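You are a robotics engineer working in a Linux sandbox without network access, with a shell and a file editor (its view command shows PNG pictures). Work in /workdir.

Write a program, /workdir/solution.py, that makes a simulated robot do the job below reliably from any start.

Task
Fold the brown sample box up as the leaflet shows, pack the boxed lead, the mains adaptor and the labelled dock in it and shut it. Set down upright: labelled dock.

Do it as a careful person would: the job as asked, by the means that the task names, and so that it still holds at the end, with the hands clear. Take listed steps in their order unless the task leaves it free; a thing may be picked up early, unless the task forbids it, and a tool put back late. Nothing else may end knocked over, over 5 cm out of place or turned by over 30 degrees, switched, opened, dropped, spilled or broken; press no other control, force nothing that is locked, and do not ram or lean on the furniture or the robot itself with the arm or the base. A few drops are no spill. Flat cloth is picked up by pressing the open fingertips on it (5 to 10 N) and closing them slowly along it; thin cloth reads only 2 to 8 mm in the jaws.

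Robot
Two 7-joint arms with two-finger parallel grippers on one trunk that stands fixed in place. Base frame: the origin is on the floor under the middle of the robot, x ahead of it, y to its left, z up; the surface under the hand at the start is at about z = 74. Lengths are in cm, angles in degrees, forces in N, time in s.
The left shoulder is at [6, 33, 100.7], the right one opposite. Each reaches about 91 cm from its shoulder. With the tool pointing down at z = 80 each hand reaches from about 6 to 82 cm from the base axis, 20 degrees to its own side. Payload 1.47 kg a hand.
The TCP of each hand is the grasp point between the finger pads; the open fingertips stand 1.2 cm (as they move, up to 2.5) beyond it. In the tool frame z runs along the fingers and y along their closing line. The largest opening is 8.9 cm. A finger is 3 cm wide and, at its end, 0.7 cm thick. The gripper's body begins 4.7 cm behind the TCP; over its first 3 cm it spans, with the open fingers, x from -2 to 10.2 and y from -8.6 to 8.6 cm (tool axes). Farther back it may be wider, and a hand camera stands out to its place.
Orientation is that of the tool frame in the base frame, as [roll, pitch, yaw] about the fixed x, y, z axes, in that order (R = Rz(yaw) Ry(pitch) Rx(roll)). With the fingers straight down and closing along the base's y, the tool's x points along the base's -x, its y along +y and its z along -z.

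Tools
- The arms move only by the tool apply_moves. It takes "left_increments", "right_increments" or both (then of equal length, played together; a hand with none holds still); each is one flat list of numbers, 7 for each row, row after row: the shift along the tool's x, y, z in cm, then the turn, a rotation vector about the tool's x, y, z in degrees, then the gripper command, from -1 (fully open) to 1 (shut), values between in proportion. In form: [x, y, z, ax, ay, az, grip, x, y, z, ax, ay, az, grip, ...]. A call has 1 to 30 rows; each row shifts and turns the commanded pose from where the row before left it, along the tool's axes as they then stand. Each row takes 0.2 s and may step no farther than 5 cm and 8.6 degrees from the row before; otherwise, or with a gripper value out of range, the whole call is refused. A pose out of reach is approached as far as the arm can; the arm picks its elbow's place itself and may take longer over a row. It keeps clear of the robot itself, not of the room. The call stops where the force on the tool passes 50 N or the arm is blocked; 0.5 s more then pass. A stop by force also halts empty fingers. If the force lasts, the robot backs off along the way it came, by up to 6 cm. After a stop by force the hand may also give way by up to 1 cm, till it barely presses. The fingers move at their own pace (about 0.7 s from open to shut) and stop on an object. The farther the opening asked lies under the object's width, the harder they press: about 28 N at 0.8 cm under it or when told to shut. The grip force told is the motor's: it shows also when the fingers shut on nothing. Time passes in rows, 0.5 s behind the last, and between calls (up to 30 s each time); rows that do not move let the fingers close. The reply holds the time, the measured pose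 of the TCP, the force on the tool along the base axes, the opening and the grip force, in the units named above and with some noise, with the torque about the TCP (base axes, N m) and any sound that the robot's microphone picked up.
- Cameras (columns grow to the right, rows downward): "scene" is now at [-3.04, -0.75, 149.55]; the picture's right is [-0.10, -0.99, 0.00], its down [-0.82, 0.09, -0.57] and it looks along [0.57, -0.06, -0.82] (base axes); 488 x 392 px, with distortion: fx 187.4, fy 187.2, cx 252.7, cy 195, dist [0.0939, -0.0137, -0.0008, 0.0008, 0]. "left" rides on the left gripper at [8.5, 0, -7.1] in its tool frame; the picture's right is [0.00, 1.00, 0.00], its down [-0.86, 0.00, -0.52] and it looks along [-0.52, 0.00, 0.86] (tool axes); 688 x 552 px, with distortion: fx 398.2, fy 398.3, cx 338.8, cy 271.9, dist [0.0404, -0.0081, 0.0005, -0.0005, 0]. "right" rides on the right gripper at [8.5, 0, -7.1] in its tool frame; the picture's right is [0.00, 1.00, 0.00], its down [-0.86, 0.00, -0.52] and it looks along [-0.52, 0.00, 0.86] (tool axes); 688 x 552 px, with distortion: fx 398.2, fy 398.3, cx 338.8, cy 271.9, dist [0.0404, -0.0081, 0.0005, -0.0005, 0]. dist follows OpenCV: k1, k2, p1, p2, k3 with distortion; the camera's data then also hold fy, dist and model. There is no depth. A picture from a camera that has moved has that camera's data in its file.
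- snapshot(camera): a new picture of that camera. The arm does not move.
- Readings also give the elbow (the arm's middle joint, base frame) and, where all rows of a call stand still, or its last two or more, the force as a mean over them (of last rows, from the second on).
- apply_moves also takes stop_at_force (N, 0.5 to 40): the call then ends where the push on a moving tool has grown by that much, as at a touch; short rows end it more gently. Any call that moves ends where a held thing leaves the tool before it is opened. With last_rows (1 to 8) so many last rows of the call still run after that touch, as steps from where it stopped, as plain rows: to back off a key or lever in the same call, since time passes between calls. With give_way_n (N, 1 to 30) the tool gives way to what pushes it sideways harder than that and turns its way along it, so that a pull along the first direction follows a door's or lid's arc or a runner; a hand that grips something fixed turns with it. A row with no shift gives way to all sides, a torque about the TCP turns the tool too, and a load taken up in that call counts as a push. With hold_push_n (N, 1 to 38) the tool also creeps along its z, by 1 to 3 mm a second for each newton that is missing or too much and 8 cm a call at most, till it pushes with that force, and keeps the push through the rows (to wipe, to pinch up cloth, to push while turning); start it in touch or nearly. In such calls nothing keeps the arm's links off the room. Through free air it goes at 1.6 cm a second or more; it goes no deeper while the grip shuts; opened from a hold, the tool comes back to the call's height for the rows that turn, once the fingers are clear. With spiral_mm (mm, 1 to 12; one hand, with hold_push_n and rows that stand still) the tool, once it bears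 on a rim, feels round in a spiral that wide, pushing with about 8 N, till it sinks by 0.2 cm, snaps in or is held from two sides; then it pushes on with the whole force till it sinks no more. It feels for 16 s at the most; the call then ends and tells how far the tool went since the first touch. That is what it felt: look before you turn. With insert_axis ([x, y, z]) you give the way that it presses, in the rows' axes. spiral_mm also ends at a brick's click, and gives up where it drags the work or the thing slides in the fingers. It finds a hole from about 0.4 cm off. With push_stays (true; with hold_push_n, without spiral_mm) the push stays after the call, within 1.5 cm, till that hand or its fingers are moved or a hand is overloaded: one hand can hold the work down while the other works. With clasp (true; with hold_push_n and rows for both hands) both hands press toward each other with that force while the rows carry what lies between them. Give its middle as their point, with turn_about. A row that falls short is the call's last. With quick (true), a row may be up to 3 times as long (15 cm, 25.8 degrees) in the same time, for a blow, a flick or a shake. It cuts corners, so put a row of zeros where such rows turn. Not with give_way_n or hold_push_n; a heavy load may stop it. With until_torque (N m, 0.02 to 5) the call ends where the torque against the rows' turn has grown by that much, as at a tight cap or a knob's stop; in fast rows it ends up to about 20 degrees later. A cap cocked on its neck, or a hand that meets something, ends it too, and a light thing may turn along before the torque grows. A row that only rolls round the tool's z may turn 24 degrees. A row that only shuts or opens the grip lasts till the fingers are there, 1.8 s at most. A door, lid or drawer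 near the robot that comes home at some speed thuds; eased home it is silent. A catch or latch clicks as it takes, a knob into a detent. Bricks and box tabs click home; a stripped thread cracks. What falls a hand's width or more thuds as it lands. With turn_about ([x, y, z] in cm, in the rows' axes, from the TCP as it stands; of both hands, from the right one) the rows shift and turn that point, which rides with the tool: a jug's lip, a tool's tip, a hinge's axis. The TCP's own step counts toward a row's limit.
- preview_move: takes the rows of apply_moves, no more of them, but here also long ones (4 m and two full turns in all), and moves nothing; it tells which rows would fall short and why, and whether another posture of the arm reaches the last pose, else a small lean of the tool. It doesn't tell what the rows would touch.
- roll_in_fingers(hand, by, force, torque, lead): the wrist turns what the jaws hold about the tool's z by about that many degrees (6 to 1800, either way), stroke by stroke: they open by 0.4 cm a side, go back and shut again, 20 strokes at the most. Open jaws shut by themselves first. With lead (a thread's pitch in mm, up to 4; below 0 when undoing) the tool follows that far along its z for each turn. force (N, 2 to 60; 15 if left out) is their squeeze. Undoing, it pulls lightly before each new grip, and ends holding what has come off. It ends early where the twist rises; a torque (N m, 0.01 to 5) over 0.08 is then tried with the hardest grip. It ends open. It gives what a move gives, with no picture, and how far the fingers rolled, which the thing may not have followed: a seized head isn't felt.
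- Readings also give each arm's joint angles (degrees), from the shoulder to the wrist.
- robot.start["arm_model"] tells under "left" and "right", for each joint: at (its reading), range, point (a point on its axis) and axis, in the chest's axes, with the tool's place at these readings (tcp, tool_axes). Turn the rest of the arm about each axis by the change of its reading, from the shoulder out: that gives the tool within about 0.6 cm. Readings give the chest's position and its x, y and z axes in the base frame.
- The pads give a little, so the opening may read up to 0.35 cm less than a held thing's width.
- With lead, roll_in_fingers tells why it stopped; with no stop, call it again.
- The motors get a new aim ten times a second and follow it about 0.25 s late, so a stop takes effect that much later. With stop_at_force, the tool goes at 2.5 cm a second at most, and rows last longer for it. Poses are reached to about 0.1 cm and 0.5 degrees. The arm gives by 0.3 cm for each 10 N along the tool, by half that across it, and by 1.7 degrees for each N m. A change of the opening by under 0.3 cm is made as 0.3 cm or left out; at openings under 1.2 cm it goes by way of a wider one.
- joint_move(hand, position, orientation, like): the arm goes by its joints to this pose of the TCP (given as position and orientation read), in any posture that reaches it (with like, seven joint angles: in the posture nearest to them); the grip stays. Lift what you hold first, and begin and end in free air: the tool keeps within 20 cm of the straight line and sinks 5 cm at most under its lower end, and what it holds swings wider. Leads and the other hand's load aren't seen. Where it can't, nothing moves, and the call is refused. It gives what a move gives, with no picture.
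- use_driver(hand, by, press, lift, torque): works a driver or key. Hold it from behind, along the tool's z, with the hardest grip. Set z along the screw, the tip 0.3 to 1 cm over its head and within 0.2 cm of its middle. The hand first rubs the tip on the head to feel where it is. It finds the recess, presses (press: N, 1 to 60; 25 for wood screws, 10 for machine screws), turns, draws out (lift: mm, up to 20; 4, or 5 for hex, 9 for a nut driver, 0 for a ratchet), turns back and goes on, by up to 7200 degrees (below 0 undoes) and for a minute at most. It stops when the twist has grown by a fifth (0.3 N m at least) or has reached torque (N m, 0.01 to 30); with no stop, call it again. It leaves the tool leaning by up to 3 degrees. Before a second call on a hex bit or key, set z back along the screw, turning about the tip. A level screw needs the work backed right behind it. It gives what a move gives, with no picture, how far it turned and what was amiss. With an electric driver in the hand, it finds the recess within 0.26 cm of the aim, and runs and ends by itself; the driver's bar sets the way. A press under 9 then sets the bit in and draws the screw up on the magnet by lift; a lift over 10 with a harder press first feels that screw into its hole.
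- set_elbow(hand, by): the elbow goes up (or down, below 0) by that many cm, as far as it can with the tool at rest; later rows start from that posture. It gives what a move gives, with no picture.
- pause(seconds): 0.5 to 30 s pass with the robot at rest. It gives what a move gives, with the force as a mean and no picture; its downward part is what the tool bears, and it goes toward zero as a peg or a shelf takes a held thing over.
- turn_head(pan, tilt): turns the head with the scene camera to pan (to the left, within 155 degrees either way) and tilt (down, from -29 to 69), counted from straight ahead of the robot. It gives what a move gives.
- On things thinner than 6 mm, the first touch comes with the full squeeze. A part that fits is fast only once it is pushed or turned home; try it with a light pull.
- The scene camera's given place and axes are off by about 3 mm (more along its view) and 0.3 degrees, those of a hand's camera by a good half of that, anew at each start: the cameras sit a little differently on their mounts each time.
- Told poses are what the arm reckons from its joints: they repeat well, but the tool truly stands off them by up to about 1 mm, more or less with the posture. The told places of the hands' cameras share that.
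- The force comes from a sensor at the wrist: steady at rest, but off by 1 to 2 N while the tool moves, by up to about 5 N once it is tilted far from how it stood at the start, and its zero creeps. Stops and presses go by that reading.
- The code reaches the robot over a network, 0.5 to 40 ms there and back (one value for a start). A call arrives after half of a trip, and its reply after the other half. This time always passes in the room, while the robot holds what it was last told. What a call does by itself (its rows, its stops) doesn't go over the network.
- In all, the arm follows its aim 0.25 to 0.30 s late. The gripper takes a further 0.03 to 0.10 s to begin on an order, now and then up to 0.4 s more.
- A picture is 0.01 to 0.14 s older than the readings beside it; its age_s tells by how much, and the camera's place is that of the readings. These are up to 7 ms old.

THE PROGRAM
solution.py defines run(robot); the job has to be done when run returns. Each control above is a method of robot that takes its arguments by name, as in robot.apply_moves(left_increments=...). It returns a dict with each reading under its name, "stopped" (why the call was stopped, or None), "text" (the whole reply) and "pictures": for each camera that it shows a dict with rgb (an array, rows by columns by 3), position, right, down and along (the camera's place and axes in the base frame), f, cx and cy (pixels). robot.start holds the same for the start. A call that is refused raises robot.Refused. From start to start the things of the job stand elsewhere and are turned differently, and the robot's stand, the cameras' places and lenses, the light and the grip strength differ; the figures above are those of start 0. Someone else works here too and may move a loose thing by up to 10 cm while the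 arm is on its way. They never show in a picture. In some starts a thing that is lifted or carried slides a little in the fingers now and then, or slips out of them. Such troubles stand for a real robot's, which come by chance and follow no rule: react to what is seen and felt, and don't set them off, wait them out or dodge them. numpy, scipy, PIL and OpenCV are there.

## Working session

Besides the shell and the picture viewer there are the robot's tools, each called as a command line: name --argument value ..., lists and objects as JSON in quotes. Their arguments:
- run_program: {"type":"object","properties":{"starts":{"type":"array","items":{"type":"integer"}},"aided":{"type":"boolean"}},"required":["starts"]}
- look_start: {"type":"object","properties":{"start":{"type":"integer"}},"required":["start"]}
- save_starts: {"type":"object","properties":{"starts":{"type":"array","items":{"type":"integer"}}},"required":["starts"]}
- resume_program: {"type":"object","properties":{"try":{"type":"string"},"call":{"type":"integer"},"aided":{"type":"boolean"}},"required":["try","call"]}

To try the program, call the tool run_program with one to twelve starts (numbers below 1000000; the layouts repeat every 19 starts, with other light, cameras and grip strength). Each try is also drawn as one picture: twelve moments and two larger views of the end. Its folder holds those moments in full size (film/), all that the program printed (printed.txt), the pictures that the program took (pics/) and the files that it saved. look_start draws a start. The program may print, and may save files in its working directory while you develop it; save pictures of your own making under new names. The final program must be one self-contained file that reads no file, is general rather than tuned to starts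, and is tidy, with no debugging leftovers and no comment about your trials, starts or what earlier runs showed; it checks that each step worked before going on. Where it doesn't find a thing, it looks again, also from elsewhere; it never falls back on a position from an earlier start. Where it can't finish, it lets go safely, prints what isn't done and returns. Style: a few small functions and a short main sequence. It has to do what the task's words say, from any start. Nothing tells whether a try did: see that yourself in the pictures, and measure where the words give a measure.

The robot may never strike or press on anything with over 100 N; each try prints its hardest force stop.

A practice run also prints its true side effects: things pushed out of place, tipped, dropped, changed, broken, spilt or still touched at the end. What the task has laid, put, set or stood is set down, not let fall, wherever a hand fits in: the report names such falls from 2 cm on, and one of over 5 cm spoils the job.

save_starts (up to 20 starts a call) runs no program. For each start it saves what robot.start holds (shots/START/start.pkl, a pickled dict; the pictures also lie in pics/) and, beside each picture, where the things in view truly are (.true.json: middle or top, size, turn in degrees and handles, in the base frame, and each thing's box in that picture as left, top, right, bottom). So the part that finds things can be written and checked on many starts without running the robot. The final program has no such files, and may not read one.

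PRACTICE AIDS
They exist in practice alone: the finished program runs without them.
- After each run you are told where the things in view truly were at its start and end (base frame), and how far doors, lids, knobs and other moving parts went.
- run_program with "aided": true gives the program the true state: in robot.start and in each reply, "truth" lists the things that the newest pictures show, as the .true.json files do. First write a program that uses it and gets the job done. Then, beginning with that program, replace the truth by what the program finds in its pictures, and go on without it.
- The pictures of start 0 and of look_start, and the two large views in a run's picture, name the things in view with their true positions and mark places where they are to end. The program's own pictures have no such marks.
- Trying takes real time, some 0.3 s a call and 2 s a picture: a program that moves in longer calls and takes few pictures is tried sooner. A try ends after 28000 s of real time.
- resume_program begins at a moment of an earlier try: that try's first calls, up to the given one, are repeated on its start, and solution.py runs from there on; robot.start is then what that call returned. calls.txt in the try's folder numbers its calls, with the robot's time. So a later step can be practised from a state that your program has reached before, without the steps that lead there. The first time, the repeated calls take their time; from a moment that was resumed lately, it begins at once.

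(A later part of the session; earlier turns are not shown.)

run_program --starts '[199,200,201,202,203,204,205,206,207,208]' --aided false

```text
start 199: the program ran to its end; ended at 29 s after 15 calls; force stops 0; side effects: none; picture: runs/092_start199/film.png
truly, at the start (base frame, cm): brown sample box middle [50.9, 33.8, 74.3], turned -13.0 degrees; boxed lead middle [42.1, -24.4, 75.4], turned -124.0 degrees; brown sample box inside top [50.9, 33.9, 74.4], turned -13.0 degrees; mains adaptor middle [35.5, -19.5, 75.7], turned -129.0 degrees; labelled dock middle [28.6, -14.6, 76.8], turned -122.0 degrees; brown sample box front wall middle [48.3, 22.2, 74.3], turned to 0.1 degrees (shut 90.0, open 0.0); brown sample box wall top middle [47.5, 18.8, 74.3], turned to -0.0 degrees (shut 90.0, open 0.0); brown sample box inner wall middle [46.8, 15.5, 74.3], turned to -0.0 degrees (shut 90.0, open 0.0); brown sample box left front ear middle [34.5, 25.9, 74.2], turned to 0.1 degrees (shut 90.0, open 0.0); brown sample box left side middle [36.9, 36.9, 74.2], turned to 1.1 degrees (shut 90.0, open 0.0); brown sample box right front ear middle [62.4, 19.6, 74.4], turned to -0.0 degrees (shut 90.0, open 0.0); brown sample box right side middle [64.8, 30.6, 74.4], turned to -0.1 degrees (shut 90.0, open 0.0); yellow tray middle [35.5, -19.5, 74.6], turned -126.0 degrees; brown sample box back wall middle [53.5, 45.3, 74.3], turned to 0.8 degrees (shut 90.0, open 0.0); brown sample box left back ear middle [39.4, 47.9, 74.2], turned to 0.8 degrees (shut 90.0, open 0.0); brown sample box right back ear middle [67.3, 41.6, 74.4], turned to -0.0 degrees (shut 90.0, open 0.0)
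truly, at the end (base frame, cm): brown sample box middle [50.4, 31.6, 74.2], turned -12.0 degrees; boxed lead middle [42.1, -24.4, 75.4], turned -124.0 degrees; brown sample box inside top [50.4, 31.7, 74.3], turned -12.0 degrees; mains adaptor middle [35.5, -19.5, 75.7], turned -129.0 degrees; labelled dock middle [28.6, -14.6, 76.8], turned -122.0 degrees; brown sample box left lid wing middle [42.6, 57.3, 74.6], turned to -0.0 degrees (shut 90.0, open 0.0); brown sample box left back ear middle [38.8, 45.6, 74.3], turned to 0.8 degrees (shut 90.0, open 0.0); brown sample box lid middle [55.3, 54.2, 74.6], turned to 0.7 degrees (shut 90.0, open 0.0); brown sample box lid flap middle [57.6, 64.7, 75.0], turned to -0.4 degrees (shut 90.0, open 0.0); polishing cloth middle [74.4, -37.8, 76.2], its own corners [[74.2, -35.5, 74.3], [64.8, -38.6, 74.1], [76.6, -34.5, 79.1], [85.9, -39.0, 74.1]], 19% lying open; brown sample box back wall middle [52.9, 43.1, 74.3], turned to 1.1 degrees (shut 90.0, open 0.0); yellow tray middle [35.5, -19.5, 74.6], turned -126.0 degrees; brown sample box left side middle [36.4, 34.6, 74.2], turned to 1.1 degrees (shut 90.0, open 0.0); brown sample box right lid wing middle [68.2, 51.7, 74.6], turned to 0.1 degrees (shut 90.0, open 0.0); grey t-shirt middle [72.7, 60.7, 78.4], its own corners (two of the hem, then the upper outer ends) [[73.5, 50.8, 74.5], [70.8, 62.1, 74.2], [85.8, 53.9, 75.3], [66.4, 52.6, 74.1]], the middle of its top edge [75.8, 72.6, 74.4], 12% lying open; brown sample box right back ear middle [66.8, 39.5, 74.2], turned to -0.0 degrees (shut 90.0, open 0.0)
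truly, parts that move: brown sample box front wall turns from 90 (shut) to 0 (open) degrees: 0.1 at the start, 0.1 to 0.2 on the way, 0.2 at the end; brown sample box wall top turns from 90 (shut) to 0 (open) degrees: -0 at the start, -0 to -0 on the way, 0 at the end; brown sample box inner wall turns from 90 (shut) to 0 (open) degrees: -0 at the start, -0 to -0 on the way, -0 at the end; brown sample box left front ear turns from 90 (shut) to 0 (open) degrees: 0.1 at the start, 0.1 to 0.2 on the way, 0.2 at the end; brown sample box left side turns from 90 (shut) to 0 (open) degrees: 1.1 at the start, 1.1 to 1.1 on the way, 1.1 at the end; brown sample box right front ear turns from 90 (shut) to 0 (open) degrees: -0 at the start, -0 to 0.4 on the way, 0.4 at the end; brown sample box right side turns from 90 (shut) to 0 (open) degrees: -0.1 at the start, -0.1 to 0 on the way, 0 at the end; brown sample box back wall turns from 90 (shut) to 0 (open) degrees: 0.8 at the start, 0.8 to 1.1 on the way, 1.1 at the end
Not done: finding the blank, folding the sides, folding the ears, folding the front wall, folding the back wall, bending the flap and the wings, packing, shutting the lid (a cloth is caught on the card and does not slide off it).

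start 200: the program ran to its end; ended at 1304 s after 581 calls; force stops 0; side effects: none; picture: runs/092_start200/film.png
truly, at the start (base frame, cm): brown sample box middle [57.1, 26.3, 74.1], turned -20.0 degrees; boxed lead middle [58.2, -38.2, 75.4], turned -167.0 degrees; brown sample box inside top [57.1, 26.5, 74.3], turned -20.0 degrees; mains adaptor middle [56.7, -30.2, 75.7], turned -172.0 degrees; labelled dock middle [55.0, -21.8, 76.8], turned -165.0 degrees; brown sample box front wall middle [52.9, 15.2, 74.1], turned to -0.0 degrees (shut 90.0, open 0.0); brown sample box wall top middle [51.7, 12.0, 74.1], turned to 0.0 degrees (shut 90.0, open 0.0); brown sample box left front ear middle [39.7, 20.8, 74.1], turned to -0.0 degrees (shut 90.0, open 0.0); brown sample box inner wall middle [50.5, 8.8, 74.1], turned to 0.0 degrees (shut 90.0, open 0.0); brown sample box left side middle [43.6, 31.3, 74.1], turned to 0.0 degrees (shut 90.0, open 0.0); brown sample box right front ear middle [66.5, 10.8, 74.1], turned to -0.0 degrees (shut 90.0, open 0.0); brown sample box right side middle [70.5, 21.3, 74.1], turned to 0.0 degrees (shut 90.0, open 0.0); brown sample box back wall middle [61.2, 37.4, 74.1], turned to -0.0 degrees (shut 90.0, open 0.0); brown sample box left back ear middle [47.6, 41.9, 74.1], turned to 0.0 degrees (shut 90.0, open 0.0); yellow tray middle [56.7, -30.2, 74.6], turned -169.0 degrees; brown sample box right back ear middle [74.4, 31.9, 74.1], turned to 0.0 degrees (shut 90.0, open 0.0)
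truly, at the end (base frame, cm): brown sample box middle [52.6, 2.5, 74.1], turned 1.0 degrees; boxed lead middle [56.5, 2.7, 75.3], turned -88.0 degrees; brown sample box inside top [52.6, 2.6, 74.3], turned 1.0 degrees; mains adaptor middle [49.0, -1.7, 75.6], turned -90.0 degrees; labelled dock middle [48.6, 5.7, 76.7], turned -179.0 degrees; yellow tray middle [56.6, -30.2, 74.6], turned -169.0 degrees; brown sample box wall top middle [52.7, -5.9, 80.4], turned to 93.0 degrees (shut 90.0, open 0.0); brown sample box front wall middle [52.7, -6.2, 77.3], turned to 89.6 degrees (shut 90.0, open 0.0); brown sample box inner wall middle [52.7, -5.5, 77.3], turned to 87.1 degrees (shut 90.0, open 0.0); brown sample box lid flap middle [52.7, -5.1, 77.3], turned to 85.5 degrees (shut 90.0, open 0.0); brown sample box lid middle [52.6, 3.2, 80.2], turned to 93.6 degrees (shut 90.0, open 0.0); brown sample box right side middle [63.7, 2.7, 77.3], turned to 89.6 degrees (shut 90.0, open 0.0); brown sample box left side middle [41.4, 2.3, 77.3], turned to 90.3 degrees (shut 90.0, open 0.0)
truly, parts that move: brown sample box front wall turns from 90 (shut) to 0 (open) degrees: -0 at the start, -6.8 to 90.9 on the way, 89.6 at the end; brown sample box wall top turns from 90 (shut) to 0 (open) degrees: 0 at the start, -0.1 to 93.3 on the way, 93 at the end; brown sample box left front ear turns from 90 (shut) to 0 (open) degrees: -0 at the start, -35.8 to 143.5 on the way, 89.6 at the end; brown sample box inner wall turns from 90 (shut) to 0 (open) degrees: 0 at the start, 0 to 119.8 on the way, 87.1 at the end; brown sample box left side turns from 90 (shut) to 0 (open) degrees: 0 at the start, 0 to 148.9 on the way, 90.3 at the end; brown sample box right front ear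 turns from 90 (shut) to 0 (open) degrees: -0 at the start, -27.9 to 145 on the way, 89.6 at the end; brown sample box right side turns from 90 (shut) to 0 (open) degrees: 0 at the start, 0 to 147 on the way, 89.6 at the end; brown sample box back wall turns from 90 (shut) to 0 (open) degrees: -0 at the start, -2.8 to 90.5 on the way, 88.1 at the end
Not yet: it does not stay as it should
The box is folded, packed and shut.

start 201: the program ran to its end; ended at 1268 s after 559 calls; force stops 0; side effects: none; picture: runs/092_start201/film.png
truly, at the start (base frame, cm): brown sample box middle [59.5, 28.0, 74.1], turned 142.0 degrees; boxed lead middle [65.7, -38.3, 75.4], turned -175.0 degrees; brown sample box inside top [59.4, 27.9, 74.3], turned 142.0 degrees; mains adaptor middle [65.3, -30.1, 75.7], turned 180.0 degrees; labelled dock middle [64.9, -21.7, 76.8], turned -173.0 degrees; brown sample box right back ear middle [41.3, 27.8, 74.1], turned to 0.0 degrees (shut 90.0, open 0.0); brown sample box right lid wing middle [34.8, 17.4, 74.1], turned to 0.0 degrees (shut 90.0, open 0.0); yellow tray middle [65.3, -30.1, 74.6], turned -177.0 degrees; brown sample box back wall middle [52.3, 18.6, 74.1], turned to -0.0 degrees (shut 90.0, open 0.0); brown sample box lid middle [45.4, 9.7, 74.1], turned to -0.0 degrees (shut 90.0, open 0.0); brown sample box right side middle [48.2, 36.7, 74.1], turned to 0.0 degrees (shut 90.0, open 0.0); brown sample box lid flap middle [38.8, 1.1, 74.1], turned to -0.0 degrees (shut 90.0, open 0.0); brown sample box left lid wing middle [55.6, 1.4, 74.1], turned to 0.0 degrees (shut 90.0, open 0.0); brown sample box left back ear middle [64.0, 10.4, 74.1], turned to 0.0 degrees (shut 90.0, open 0.0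); brown sample box right front ear middle [55.1, 45.7, 74.1], turned to -0.0 degrees (shut 90.0, open 0.0); brown sample box left side middle [70.9, 19.3, 74.1], turned to 0.0 degrees (shut 90.0, open 0.0)
truly, at the end (base frame, cm): yellow tray middle [65.3, -30.1, 74.6], turned -177.0 degrees; brown sample box wall top middle [53.0, 25.4, 80.4], turned to 93.6 degrees (shut 90.0, open 0.0); brown sample box front wall middle [53.0, 25.7, 77.3], turned to 89.6 degrees (shut 90.0, open 0.0); brown sample box inner wall middle [53.0, 25.0, 77.3], turned to 86.5 degrees (shut 90.0, open 0.0); brown sample box lid flap middle [53.0, 24.6, 77.1], turned to 84.8 degrees (shut 90.0, open 0.0)
truly, parts that move: brown sample box right back ear turns from 90 (shut) to 0 (open) degrees: 0 at the start, -38.6 to 142.4 on the way, 89.5 at the end; brown sample box right lid wing turns from 90 (shut) to 0 (open) degrees: 0 at the start, 0 to 154 on the way, 90.4 at the end; brown sample box back wall turns from 90 (shut) to 0 (open) degrees: -0 at the start, -0.4 to 90.4 on the way, 88.1 at the end; brown sample box lid turns from 90 (shut) to 0 (open) degrees: -0 at the start, -1.4 to 94.2 on the way, 94.2 at the end; brown sample box right side turns from 90 (shut) to 0 (open) degrees: 0 at the start, 0 to 149.7 on the way, 90.2 at the end; brown sample box lid flap turns from 90 (shut) to 0 (open) degrees: -0 at the start, -0 to 113.2 on the way, 84.8 at the end; brown sample box left lid wing turns from 90 (shut) to 0 (open) degrees: 0 at the start, 0 to 155.5 on the way, 91.3 at the end; brown sample box left back ear turns from 90 (shut) to 0 (open) degrees: 0 at the start, -27.9 to 144.9 on the way, 89.5 at the end
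The box is folded, packed and shut.

start 202: the program ran to its end; ended at 1098 s after 479 calls; force stops 0; side effects: none; picture: runs/092_start202/film.png
truly, at the start (base frame, cm): brown sample box middle [57.3, 33.4, 74.1], turned 162.0 degrees; boxed lead middle [39.7, -37.8, 75.4], turned 160.0 degrees; brown sample box inside top [57.3, 33.3, 74.3], turned 162.0 degrees; mains adaptor middle [42.8, -30.2, 75.7], turned 155.0 degrees; labelled dock middle [45.9, -22.3, 76.8], turned 162.0 degrees; brown sample box right back ear middle [40.2, 27.1, 74.1], turned to 0.0 degrees (shut 90.0, open 0.0); brown sample box back wall middle [53.7, 22.2, 74.1], turned to -0.0 degrees (shut 90.0, open 0.0); brown sample box right lid wing middle [37.6, 15.1, 74.1], turned to 0.0 degrees (shut 90.0, open 0.0); brown sample box right side middle [43.7, 37.8, 74.1], turned to 0.0 degrees (shut 90.0, open 0.0); brown sample box lid middle [50.2, 11.4, 74.1], turned to 0.0 degrees (shut 90.0, open 0.0); yellow tray middle [42.8, -30.2, 74.6], turned 158.0 degrees; brown sample box lid flap middle [46.9, 1.1, 74.1], turned to -0.0 degrees (shut 90.0, open 0.0); brown sample box right front ear middle [47.2, 48.6, 74.1], turned to -0.0 degrees (shut 90.0, open 0.0); brown sample box left back ear middle [67.5, 18.3, 74.1], turned to 0.0 degrees (shut 90.0, open 0.0); brown sample box left lid wing middle [62.6, 7.0, 74.1], turned to 0.0 degrees (shut 90.0, open 0.0); brown sample box front wall middle [60.9, 44.7, 74.1], turned to -0.0 degrees (shut 90.0, open 0.0)
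truly, at the end (base frame, cm): yellow tray middle [42.9, -30.2, 74.6], turned 158.0 degrees; brown sample box wall top middle [43.3, 29.2, 80.4], turned to 94.0 degrees (shut 90.0, open 0.0); polishing cloth middle [79.4, -37.8, 76.2], its own corners [[79.2, -35.4, 74.3], [69.8, -38.6, 74.1], [81.6, -34.5, 79.1], [90.9, -39.0, 74.1]], 19% lying open; brown sample box front wall middle [43.3, 29.5, 77.3], turned to 89.6 degrees (shut 90.0, open 0.0); brown sample box inner wall middle [43.3, 28.9, 77.3], turned to 86.4 degrees (shut 90.0, open 0.0); brown sample box lid flap middle [43.3, 28.4, 77.2], turned to 84.9 degrees (shut 90.0, open 0.0); brown sample box lid middle [43.5, 20.1, 80.2], turned to 93.8 degrees (shut 90.0, open 0.0); grey t-shirt middle [77.7, 61.7, 78.4], its own corners (two of the hem, then the upper outer ends) [[78.5, 52.3, 74.3], [75.9, 62.7, 74.2], [90.2, 53.6, 75.2], [71.8, 54.9, 74.1]], the middle of its top edge [80.9, 72.6, 74.4], 12% lying open
truly, parts that move: brown sample box right back ear turns from 90 (shut) to 0 (open) degrees: 0 at the start, -50.9 to 143.5 on the way, 93.2 at the end; brown sample box back wall turns from 90 (shut) to 0 (open) degrees: -0 at the start, -6.5 to 90.5 on the way, 88.1 at the end; brown sample box right lid wing turns from 90 (shut) to 0 (open) degrees: 0 at the start, 0 to 155.3 on the way, 91.3 at the end; brown sample box right side turns from 90 (shut) to 0 (open) degrees: 0 at the start, 0 to 152.8 on the way, 89.7 at the end; brown sample box lid turns from 90 (shut) to 0 (open) degrees: 0 at the start, -1.3 to 93.9 on the way, 93.8 at the end; brown sample box lid flap turns from 90 (shut) to 0 (open) degrees: -0 at the start, -0 to 115.2 on the way, 84.9 at the end; brown sample box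 right front ear turns from 90 (shut) to 0 (open) degrees: -0 at the start, -51 to 142.3 on the way, 89.6 at the end; brown sample box left back ear turns from 90 (shut) to 0 (open) degrees: 0 at the start, -27.9 to 143.5 on the way, 89.5 at the end
The box is folded, packed and shut.

start 203: the program ran to its end; ended at 1182 s after 526 calls; force stops 0; side effects: none; picture: runs/092_start203/film.png
truly, at the start (base frame, cm): brown sample box middle [44.6, 25.9, 74.1], turned -160.0 degrees; boxed lead middle [54.5, -23.2, 75.4], turned -57.0 degrees; brown sample box inside top [44.7, 25.8, 74.3], turned -160.0 degrees; mains adaptor middle [47.4, -27.4, 75.7], turned -62.0 degrees; labelled dock middle [40.1, -31.7, 76.8], turned -55.0 degrees; brown sample box back wall middle [48.7, 14.8, 74.1], turned to -0.0 degrees (shut 90.0, open 0.0); brown sample box lid middle [52.6, 4.2, 74.1], turned to 0.0 degrees (shut 90.0, open 0.0); brown sample box right back ear middle [35.1, 10.4, 74.1], turned to 0.0 degrees (shut 90.0, open 0.0); brown sample box right lid wing middle [40.4, -0.7, 74.1], turned to 0.0 degrees (shut 90.0, open 0.0); brown sample box right side middle [31.2, 21.0, 74.1], turned to 0.0 degrees (shut 90.0, open 0.0); brown sample box lid flap middle [56.4, -6.0, 74.1], turned to -0.0 degrees (shut 90.0, open 0.0); brown sample box left lid wing middle [65.1, 8.4, 74.1], turned to 0.0 degrees (shut 90.0, open 0.0); brown sample box left back ear middle [61.9, 20.3, 74.1], turned to 0.0 degrees (shut 90.0, open 0.0); yellow tray middle [47.4, -27.4, 74.6], turned -59.0 degrees; brown sample box left side middle [58.1, 30.9, 74.1], turned to 0.0 degrees (shut 90.0, open 0.0); brown sample box front wall middle [40.5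, 37.0, 74.1], turned to -0.0 degrees (shut 90.0, open 0.0)
truly, at the end (base frame, cm): yellow tray middle [47.4, -27.4, 74.6], turned -59.0 degrees; polishing cloth middle [74.4, -37.8, 76.2], its own corners [[74.2, -35.4, 74.3], [64.8, -38.6, 74.1], [76.6, -34.5, 79.1], [85.9, -39.0, 74.1]], 19% lying open; brown sample box wall top middle [43.3, 29.6, 80.4], turned to 94.2 degrees (shut 90.0, open 0.0); brown sample box front wall middle [43.3, 30.0, 77.3], turned to 89.6 degrees (shut 90.0, open 0.0); brown sample box inner wall middle [43.3, 29.3, 77.3], turned to 86.2 degrees (shut 90.0, open 0.0); brown sample box lid flap middle [43.3, 28.9, 77.1], turned to 84.7 degrees (shut 90.0, open 0.0); grey t-shirt middle [72.7, 61.7, 78.4], its own corners (two of the hem, then the upper outer ends) [[73.5, 52.3, 74.3], [70.9, 62.7, 74.2], [85.2, 53.6, 75.2], [66.8, 54.9, 74.1]], the middle of its top edge [75.9, 72.6, 74.4], 12% lying open; brown sample box lid middle [43.3, 20.6, 80.1], turned to 94.0 degrees (shut 90.0, open 0.0); brown sample box right side middle [32.1, 21.3, 77.3], turned to 89.7 degrees (shut 90.0, open 0.0)
truly, parts that move: brown sample box back wall turns from 90 (shut) to 0 (open) degrees: -0 at the start, -1.2 to 90.4 on the way, 88.1 at the end; brown sample box lid turns from 90 (shut) to 0 (open) degrees: 0 at the start, -1.2 to 94.1 on the way, 94 at the end; brown sample box right back ear turns from 90 (shut) to 0 (open) degrees: 0 at the start, -44.8 to 142.8 on the way, 89.5 at the end; brown sample box right lid wing turns from 90 (shut) to 0 (open) degrees: 0 at the start, 0 to 154 on the way, 90.5 at the end; brown sample box right side turns from 90 (shut) to 0 (open) degrees: 0 at the start, 0 to 151.2 on the way,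 89.7 at the end; brown sample box lid flap turns from 90 (shut) to 0 (open) degrees: -0 at the start, -0 to 113.6 on the way, 84.7 at the end; brown sample box left lid wing turns from 90 (shut) to 0 (open) degrees: 0 at the start, 0 to 155 on the way, 91.1 at the end; brown sample box left back ear turns from 90 (shut) to 0 (open) degrees: 0 at the start, -26.9 to 145 on the way, 89.5 at the end
The box is folded, packed and shut.

start 204: the program ran to its end; ended at 1116 s after 487 calls; force stops 1, the hardest at 50 N; side effects: none; picture: runs/092_start204/film.png
truly, at the start (base frame, cm): brown sample box middle [47.4, 26.8, 74.1], turned -149.0 degrees; boxed lead middle [56.1, -32.7, 75.4], turned -156.0 degrees; brown sample box inside top [47.5, 26.6, 74.3], turned -149.0 degrees; mains adaptor middle [53.1, -25.1, 75.7], turned -161.0 degrees; labelled dock middle [50.0, -17.2, 76.8], turned -154.0 degrees; yellow tray middle [53.1, -25.1, 74.6], turned -158.0 degrees; brown sample box right lid wing middle [48.3, -0.1, 74.1], turned to 0.0 degrees (shut 90.0, open 0.0); brown sample box right back ear middle [41.0, 9.8, 74.1], turned to 0.0 degrees (shut 90.0, open 0.0); brown sample box right side middle [35.2, 19.4, 74.1], turned to 0.0 degrees (shut 90.0, open 0.0); brown sample box back wall middle [53.5, 16.6, 74.1], turned to -0.0 degrees (shut 90.0, open 0.0); brown sample box lid flap middle [65.0, -2.3, 74.1], turned to -0.0 degrees (shut 90.0, open 0.0); brown sample box lid middle [59.4, 7.0, 74.1], turned to 0.0 degrees (shut 90.0, open 0.0); brown sample box right front ear middle [29.4, 29.1, 74.1], turned to -0.0 degrees (shut 90.0, open 0.0); brown sample box front wall middle [41.3, 36.9, 74.1], turned to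 -0.0 degrees (shut 90.0, open 0.0); brown sample box left back ear middle [65.5, 24.5, 74.1], turned to 0.0 degrees (shut 90.0, open 0.0); brown sample box left side middle [59.7, 34.2, 74.1], turned to 0.0 degrees (shut 90.0, open 0.0)
truly, at the end (base frame, cm): yellow tray middle [53.1, -25.1, 74.6], turned -159.0 degrees; brown sample box wall top middle [43.6, 31.0, 80.4], turned to 94.4 degrees (shut 90.0, open 0.0); brown sample box front wall middle [43.6, 31.4, 77.3], turned to 89.6 degrees (shut 90.0, open 0.0); brown sample box inner wall middle [43.6, 30.7, 77.3], turned to 86.0 degrees (shut 90.0, open 0.0); brown sample box lid flap middle [43.6, 30.3, 77.1], turned to 84.5 degrees (shut 90.0, open 0.0); polishing cloth middle [84.4, -37.8, 76.2], its own corners [[84.2, -35.4, 74.3], [74.8, -38.6, 74.1], [86.6, -34.5, 79.1], [95.9, -39.0, 74.1]], 19% lying open; brown sample box lid middle [43.5, 22.0, 80.1], turned to 94.2 degrees (shut 90.0, open 0.0); brown sample box right side middle [32.3, 22.9, 77.3], turned to 89.8 degrees (shut 90.0, open 0.0); brown sample box right lid wing middle [32.8, 22.4, 77.7], turned to 90.8 degrees (shut 90.0, open 0.0)
truly, parts that move: brown sample box right lid wing turns from 90 (shut) to 0 (open) degrees: 0 at the start, 0 to 154.8 on the way, 90.8 at the end; brown sample box right back ear turns from 90 (shut) to 0 (open) degrees: 0 at the start, -48.7 to 144.9 on the way, 89.5 at the end; brown sample box right side turns from 90 (shut) to 0 (open) degrees: 0 at the start, 0 to 152.2 on the way, 89.8 at the end; brown sample box back wall turns from 90 (shut) to 0 (open) degrees: -0 at the start, -5.9 to 90.4 on the way, 88.1 at the end; brown sample box lid flap turns from 90 (shut) to 0 (open) degrees: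 -0 at the start, -0 to 110.2 on the way, 84.5 at the end; brown sample box lid turns from 90 (shut) to 0 (open) degrees: 0 at the start, -1.4 to 94.2 on the way, 94.2 at the end; brown sample box right front ear turns from 90 (shut) to 0 (open) degrees: -0 at the start, -48.8 to 143.7 on the way, 89.6 at the end; brown sample box front wall turns from 90 (shut) to 0 (open) degrees: -0 at the start, -0.4 to 90.6 on the way, 89.6 at the end
Not yet: stopped in row 3 (right hand): the force on the tool passed its limit at 50 N (the readings are from after the stop); the commanded pose is now the measured one
The box is folded, packed and shut.

start 205: the program ran to its end; ended at 1068 s after 464 calls; force stops 0; side effects: none; picture: runs/092_start205/film.png
truly, at the start (base frame, cm): brown sample box middle [44.6, 28.0, 74.1], turned -176.0 degrees; boxed lead middle [61.6, -18.5, 75.4], turned 8.0 degrees; brown sample box inside top [44.6, 27.8, 74.3], turned -176.0 degrees; mains adaptor middle [62.4, -26.7, 75.7], turned 3.0 degrees; labelled dock middle [63.2, -35.1, 76.8], turned 10.0 degrees; brown sample box back wall middle [45.3, 16.2, 74.1], turned to -0.0 degrees (shut 90.0, open 0.0); brown sample box right back ear middle [31.0, 15.8, 74.1], turned to 0.0 degrees (shut 90.0, open 0.0); brown sample box right side middle [30.3, 27.1, 74.1], turned to -0.0 degrees (shut 90.0, open 0.0); brown sample box lid flap middle [46.7, -5.9, 74.1], turned to -0.0 degrees (shut 90.0, open 0.0); brown sample box lid middle [46.0, 4.9, 74.1], turned to 0.0 degrees (shut 90.0, open 0.0); brown sample box front wall middle [43.8, 39.8, 74.1], turned to -0.0 degrees (shut 90.0, open 0.0); brown sample box left back ear middle [59.5, 17.6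, 74.1], turned to 0.0 degrees (shut 90.0, open 0.0); brown sample box left side middle [58.9, 28.8, 74.1], turned to 0.0 degrees (shut 90.0, open 0.0); brown sample box right lid wing middle [32.9, 3.7, 74.1], turned to 0.0 degrees (shut 90.0, open 0.0); brown sample box right front ear middle [29.6, 38.3, 74.1], turned to -0.0 degrees (shut 90.0, open 0.0); yellow tray middle [62.4, -26.7, 74.6], turned 6.0 degrees
truly, at the end (base frame, cm): yellow tray middle [62.4, -26.7, 74.6], turned 6.0 degrees; brown sample box wall top middle [43.3, 28.9, 80.4], turned to 94.1 degrees (shut 90.0, open 0.0); brown sample box front wall middle [43.3, 29.3, 77.3], turned to 89.6 degrees (shut 90.0, open 0.0); brown sample box inner wall middle [43.3, 28.6, 77.3], turned to 86.2 degrees (shut 90.0, open 0.0); brown sample box lid flap middle [43.3, 28.1, 77.1], turned to 84.6 degrees (shut 90.0, open 0.0); polishing cloth middle [84.4, -37.8, 76.2], its own corners [[84.2, -35.5, 74.3], [74.8, -38.6, 74.1], [86.6, -34.5, 79.1], [95.9, -39.1, 74.1]], 19% lying open; brown sample box lid middle [43.2, 19.9, 80.1], turned to 94.2 degrees (shut 90.0, open 0.0)
truly, parts that move: brown sample box back wall turns from 90 (shut) to 0 (open) degrees: -0 at the start, -7.1 to 90.4 on the way, 88.1 at the end; brown sample box right back ear turns from 90 (shut) to 0 (open) degrees: 0 at the start, -46.5 to 145.1 on the way, 89.5 at the end; brown sample box right side turns from 90 (shut) to 0 (open) degrees: -0 at the start, -0 to 151.6 on the way, 89.7 at the end; brown sample box lid flap turns from 90 (shut) to 0 (open) degrees: -0 at the start, -0 to 110.3 on the way, 84.6 at the end; brown sample box lid turns from 90 (shut) to 0 (open) degrees: 0 at the start, -1.3 to 94.2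 on the way, 94.2 at the end; brown sample box front wall turns from 90 (shut) to 0 (open) degrees: -0 at the start, -0 to 90.5 on the way, 89.6 at the end; brown sample box left back ear turns from 90 (shut) to 0 (open) degrees: 0 at the start, -27.9 to 143.6 on the way, 89.5 at the end; brown sample box left side turns from 90 (shut) to 0 (open) degrees: 0 at the start, 0 to 147.2 on the way, 89.7 at the end
The box is folded, packed and shut.

start 206: the program ran to its end; ended at 1104 s after 483 calls; force stops 0; side effects: none; picture: runs/092_start206/film.png
truly, at the start (base frame, cm): brown sample box middle [53.4, 24.5, 74.1], turned -171.0 degrees; boxed lead middle [50.1, -20.6, 75.4], turned -20.0 degrees; brown sample box inside top [53.5, 24.3, 74.3], turned -171.0 degrees; mains adaptor middle [47.0, -28.2, 75.7], turned -25.0 degrees; labelled dock middle [43.8, -36.1, 76.8], turned -18.0 degrees; yellow tray middle [47.0, -28.2, 74.6], turned -22.0 degrees; brown sample box right side middle [39.3, 22.2, 74.1], turned to 0.0 degrees (shut 90.0, open 0.0); brown sample box right back ear middle [41.1, 11.1, 74.1], turned to 0.0 degrees (shut 90.0, open 0.0); brown sample box back wall middle [55.3, 12.8, 74.1], turned to -0.0 degrees (shut 90.0, open 0.0); brown sample box right front ear middle [37.5, 33.4, 74.1], turned to -0.0 degrees (shut 90.0, open 0.0); brown sample box lid flap middle [58.9, -9.0, 74.1], turned to -0.0 degrees (shut 90.0, open 0.0); brown sample box right lid wing middle [44.2, -0.8, 74.1], turned to 0.0 degrees (shut 90.0, open 0.0); brown sample box front wall middle [51.6, 36.2, 74.1], turned to -0.0 degrees (shut 90.0, open 0.0); brown sample box lid middle [57.1, 1.7, 74.1], turned to 0.0 degrees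 (shut 90.0, open 0.0); brown sample box wall top middle [51.0, 39.6, 74.1], turned to -0.0 degrees (shut 90.0, open 0.0); brown sample box inner wall middle [50.5, 43.0, 74.1], turned to -0.0 degrees (shut 90.0, open 0.0)
truly, at the end (base frame, cm): yellow tray middle [47.0, -28.2, 74.6], turned -22.0 degrees; brown sample box wall top middle [43.4, 28.9, 80.4], turned to 94.1 degrees (shut 90.0, open 0.0); brown sample box front wall middle [43.4, 29.3, 77.3], turned to 89.6 degrees (shut 90.0, open 0.0); brown sample box inner wall middle [43.4, 28.6, 77.3], turned to 86.2 degrees (shut 90.0, open 0.0); brown sample box lid flap middle [43.4, 28.2, 77.2], turned to 84.9 degrees (shut 90.0, open 0.0); polishing cloth middle [84.4, -37.8, 76.2], its own corners [[84.2, -35.5, 74.3], [74.8, -38.6, 74.1], [86.6, -34.5, 79.1], [95.9, -39.1, 74.1]], 19% lying open; brown sample box lid middle [43.3, 19.9, 80.2], turned to 93.9 degrees (shut 90.0, open 0.0)
truly, parts that move: brown sample box right side turns from 90 (shut) to 0 (open) degrees: 0 at the start, 0 to 151.7 on the way, 89.7 at the end; brown sample box right back ear turns from 90 (shut) to 0 (open) degrees: 0 at the start, -46.8 to 142.1 on the way, 89.5 at the end; brown sample box back wall turns from 90 (shut) to 0 (open) degrees: -0 at the start, -6 to 90.5 on the way, 88.1 at the end; brown sample box right front ear turns from 90 (shut) to 0 (open) degrees: -0 at the start, -46.8 to 144.3 on the way, 89.6 at the end; brown sample box lid flap turns from 90 (shut) to 0 (open) degrees: -0 at the start, -0 to 113.1 on the way, 84.9 at the end; brown sample box right lid wing turns from 90 (shut) to 0 (open) degrees: 0 at the start, 0 to 154.3 on the way, 90.6 at the end; brown sample box front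 wall turns from 90 (shut) to 0 (open) degrees: -0 at the start, -0 to 90.4 on the way, 89.6 at the end; brown sample box lid turns from 90 (shut) to 0 (open) degrees: 0 at the start, -2 to 94 on the way, 93.9 at the end
The box is folded, packed and shut.

start 207: the program ran to its end; ended at 1046 s after 460 calls; force stops 0; side effects: none; picture: runs/092_start207/film.png
truly, at the start (base frame, cm): brown sample box middle [42.6, 20.2, 74.1], turned 165.0 degrees; boxed lead middle [56.4, -36.0, 75.4], turned -110.0 degrees; brown sample box inside top [42.5, 20.0, 74.3], turned 165.0 degrees; mains adaptor middle [48.8, -32.9, 75.7], turned -115.0 degrees; labelled dock middle [40.9, -29.6, 76.8], turned -108.0 degrees; brown sample box left side middle [56.4, 16.5, 74.1], turned to 0.0 degrees (shut 90.0, open 0.0); brown sample box left back ear middle [53.5, 5.6, 74.1], turned to 0.0 degrees (shut 90.0, open 0.0); brown sample box back wall middle [39.5, 8.7, 74.1], turned to -0.0 degrees (shut 90.0, open 0.0); brown sample box left front ear middle [59.3, 27.4, 74.1], turned to -0.0 degrees (shut 90.0, open 0.0); brown sample box front wall middle [45.6, 31.6, 74.1], turned to -0.0 degrees (shut 90.0, open 0.0); brown sample box wall top middle [46.5, 35.0, 74.1], turned to -0.0 degrees (shut 90.0, open 0.0); brown sample box right side middle [28.7, 23.8, 74.1], turned to 0.0 degrees (shut 90.0, open 0.0); brown sample box inner wall middle [47.3, 38.3, 74.1], turned to -0.0 degrees (shut 90.0, open 0.0); brown sample box left lid wing middle [49.3, -5.9, 74.1], turned to 0.0 degrees (shut 90.0, open 0.0); brown sample box lid middle [36.6, -2.2, 74.1], turned to -0.0 degrees (shut 90.0, open 0.0); brown sample box right back ear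 middle [25.9, 12.9, 74.1], turned to 0.0 degrees (shut 90.0, open 0.0)
truly, at the end (base frame, cm): yellow tray middle [48.8, -32.8, 74.6], turned -113.0 degrees; brown sample box wall top middle [43.5, 29.1, 80.4], turned to 94.2 degrees (shut 90.0, open 0.0); brown sample box front wall middle [43.5, 29.5, 77.3], turned to 89.6 degrees (shut 90.0, open 0.0); polishing cloth middle [79.4, -42.8, 76.2], its own corners [[79.2, -40.4, 74.3], [69.8, -43.6, 74.1], [81.6, -39.5, 79.1], [90.9, -44.0, 74.1]], 19% lying open; brown sample box inner wall middle [43.5, 28.8, 77.3], turned to 85.9 degrees (shut 90.0, open 0.0); brown sample box lid flap middle [43.5, 28.3, 77.1], turned to 85.0 degrees (shut 90.0, open 0.0); brown sample box lid middle [43.4, 20.1, 80.1], turned to 94.1 degrees (shut 90.0, open 0.0); grey t-shirt middle [77.7, 56.7, 78.4], its own corners (two of the hem, then the upper outer ends) [[78.5, 47.3, 74.3], [75.9, 57.7, 74.2], [90.2, 48.6, 75.2], [71.8, 49.9, 74.1]], the middle of its top edge [80.9, 67.6, 74.4], 12% lying open; box leaflet middle [84.1, -3.5, 87.3], turned -89.0 degrees
truly, parts that move: brown sample box left side turns from 90 (shut) to 0 (open) degrees: 0 at the start, 0 to 146.9 on the way, 89.8 at the end; brown sample box left back ear turns from 90 (shut) to 0 (open) degrees: 0 at the start, -27.9 to 142.1 on the way, 89.5 at the end; brown sample box back wall turns from 90 (shut) to 0 (open) degrees: -0 at the start, -5.5 to 90.5 on the way, 88.1 at the end; brown sample box left front ear turns from 90 (shut) to 0 (open) degrees: -0 at the start, -27.9 to 143.8 on the way, 89.6 at the end; brown sample box front wall turns from 90 (shut) to 0 (open) degrees: -0 at the start, -0 to 90.4 on the way, 89.6 at the end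; brown sample box wall top turns from 90 (shut) to 0 (open) degrees: -0 at the start, -0 to 98 on the way, 94.2 at the end; brown sample box right side turns from 90 (shut) to 0 (open) degrees: 0 at the start, 0 to 151.9 on the way, 89.8 at the end; brown sample box inner wall turns from 90 (shut) to 0 (open) degrees: -0 at the start, -0 to 109.2 on the way, 85.9 at the end
The box is folded, packed and shut.

start 208: the program ran to its end; ended at 1112 s after 495 calls; force stops 0; side effects: none; picture: runs/092_start208/film.png
truly, at the start (base frame, cm): brown sample box middle [44.5, 24.1, 74.1], turned 179.0 degrees; boxed lead middle [55.5, -32.1, 75.4], turned -126.0 degrees; brown sample box inside top [44.5, 24.0, 74.3], turned 179.0 degrees; mains adaptor middle [49.1, -27.0, 75.7], turned -131.0 degrees; labelled dock middle [42.5, -21.7, 76.8], turned -124.0 degrees; brown sample box left side middle [58.8, 23.8, 74.1], turned to 0.0 degrees (shut 90.0, open 0.0); brown sample box left back ear middle [58.5, 12.5, 74.1], turned to 0.0 degrees (shut 90.0, open 0.0); brown sample box left front ear middle [59.0, 35.0, 74.1], turned to -0.0 degrees (shut 90.0, open 0.0); brown sample box back wall middle [44.2, 12.3, 74.1], turned to -0.0 degrees (shut 90.0, open 0.0); brown sample box front wall middle [44.8, 35.9, 74.1], turned to -0.0 degrees (shut 90.0, open 0.0); brown sample box wall top middle [44.9, 39.4, 74.1], turned to -0.0 degrees (shut 90.0, open 0.0); brown sample box inner wall middle [44.9, 42.9, 74.1], turned to -0.0 degrees (shut 90.0, open 0.0); brown sample box lid flap middle [43.6, -9.8, 74.1], turned to -0.0 degrees (shut 90.0, open 0.0); brown sample box right side middle [30.2, 24.5, 74.1], turned to 0.0 degrees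 (shut 90.0, open 0.0); yellow tray middle [49.1, -27.0, 74.6], turned -128.0 degrees; brown sample box left lid wing middle [57.0, 0.3, 74.1], turned to 0.0 degrees (shut 90.0, open 0.0)
truly, at the end (base frame, cm): yellow tray middle [49.1, -27.0, 74.6], turned -129.0 degrees; polishing cloth middle [74.4, -37.8, 76.2], its own corners [[74.2, -35.5, 74.3], [64.8, -38.6, 74.1], [76.6, -34.5, 79.1], [85.9, -39.0, 74.1]], 19% lying open; brown sample box wall top middle [43.7, 29.6, 80.4], turned to 94.4 degrees (shut 90.0, open 0.0); brown sample box front wall middle [43.7, 29.9, 77.3], turned to 89.6 degrees (shut 90.0, open 0.0); brown sample box inner wall middle [43.7, 29.2, 77.3], turned to 86.0 degrees (shut 90.0, open 0.0); brown sample box lid flap middle [43.7, 28.8, 77.1], turned to 84.5 degrees (shut 90.0, open 0.0); grey t-shirt middle [72.8, 61.6, 78.4], its own corners (two of the hem, then the upper outer ends) [[73.5, 52.3, 74.3], [70.9, 62.7, 74.2], [85.2, 53.6, 75.2], [66.8, 54.8, 74.1]], the middle of its top edge [75.9, 72.6, 74.4], 12% lying open; brown sample box lid middle [43.6, 20.5, 80.1], turned to 94.2 degrees (shut 90.0, open 0.0); brown sample box right side middle [32.4, 21.3, 77.3], turned to 89.8 degrees (shut 90.0, open 0.0); brown sample box right lid wing middle [32.9, 20.9, 77.7], turned to 90.3 degrees (shut 90.0, open 0.0)
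truly, parts that move: brown sample box left side turns from 90 (shut) to 0 (open) degrees: 0 at the start, 0 to 148.5 on the way, 89.8 at the end; brown sample box left back ear turns from 90 (shut) to 0 (open) degrees: 0 at the start, -33.6 to 142.8 on the way, 89.5 at the end; brown sample box left front ear turns from 90 (shut) to 0 (open) degrees: -0 at the start, -33.7 to 144.8 on the way, 89.6 at the end; brown sample box back wall turns from 90 (shut) to 0 (open) degrees: -0 at the start, -4.9 to 90.4 on the way, 88.1 at the end; brown sample box front wall turns from 90 (shut) to 0 (open) degrees: -0 at the start, -0 to 90.5 on the way, 89.6 at the end; brown sample box wall top turns from 90 (shut) to 0 (open) degrees: -0 at the start, -0.1 to 98 on the way, 94.4 at the end; brown sample box inner wall turns from 90 (shut) to 0 (open) degrees: -0 at the start, -0 to 107.7 on the way, 86 at the end; brown sample box lid flap turns from 90 (shut) to 0 (open) degrees: -0 at the start, -0 to 110.8 on the way, 84.5 at the end
The box is folded, packed and shut.
```

```bash
cd /workdir && cat chk_items.py; echo -----; cat chk_end.py; echo -----; cat chk_seq.py; echo; ls runs/092_start204 runs/092_start204/pics | head -60
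```

```text
import glob, json, sys
from PIL import Image, ImageDraw
dirs = sorted(glob.glob('runs/087_start*')+glob.glob('runs/088_start*'))
ims=[]
for d in dirs:
    best=None
    for f in sorted(glob.glob(d+'/pics/*_right.json')):
        j=json.load(open(f))
        p=j.get('position')
        if p and -8<p[1]<30 and 95<p[2]<103: best=f
    if best:
        im=Image.open(best[:-4]+'png').resize((344,276)); ImageDraw.Draw(im).text((4,4),d[-3:]+' '+best[-14:],fill=(255,255,0)); ims.append(im)
W=5
out=Image.new('RGB',(344*W,276*((len(ims)+W-1)//W)))
for i,im in enumerate(ims): out.paste(im,(344*(i%W),276*(i//W)))
out.save('v.png'); print(len(ims))
-----
import glob
from PIL import Image, ImageDraw
dirs = sorted(glob.glob('runs/087_start*')+glob.glob('runs/088_start*'))
ims=[]
for d in dirs:
    f=sorted(glob.glob(d+'/film/*.png'))[-1]
    im=Image.open(f).convert('RGB'); w,h=im.size
    im=im.crop((int(w*.12),int(h*.08),int(w*.95),int(h*.75))).resize((400,260)); ImageDraw.Draw(im).text((4,4),d[-3:],fill=(255,255,0)); ims.append(im)
W=4
out=Image.new('RGB',(400*W,260*((len(ims)+W-1)//W)))
for i,im in enumerate(ims): out.paste(im,(400*(i%W),260*(i//W)))
out.save('v.png')
-----
import glob, sys
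from PIL import Image, ImageDraw
d, cam, a, b = sys.argv[1], sys.argv[2], int(sys.argv[3]), int(sys.argv[4])
ims=[]
for f in sorted(glob.glob(f'{d}/pics/*_{cam}.png')):
    n=int(f.split('/')[-1][:3])
    if a<=n<=b:
        im=Image.open(f).convert('RGB').resize((258,207)); ImageDraw.Draw(im).text((4,4),str(n),fill=(255,255,0)); ims.append(im)
W=6
out=Image.new('RGB',(258*W,207*((len(ims)+W-1)//W)))
for i,im in enumerate(ims): out.paste(im,(258*(i%W),207*(i//W)))
out.save('v.png')

runs/092_start204:
calls.txt
film
film.png
pics
printed.txt
solution.py

runs/092_start204/pics:
000_left.json
000_left.png
000_right.json
000_right.png
000_scene.json
000_scene.png
005_scene.json
005_scene.png
006_scene.json
006_scene.png
016_scene.json
016_scene.png
028_scene.json
028_scene.png
038_scene.json
038_scene.png
049_scene.json
049_scene.png
050_scene.json
050_scene.png
052_left.json
052_left.png
055_left.json
055_left.png
057_left.json
057_left.png
061_right.json
061_right.png
064_right.json
064_right.png
066_right.json
066_right.png
075_left.json
075_left.png
076_scene.json
076_scene.png
103_left.json
103_left.png
104_scene.json
104_scene.png
112_left.json
112_left.png
113_scene.json
113_scene.png
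139_left.json
139_left.png
140_scene.json
140_scene.png
146_left.json
146_left.png
147_scene.json
```

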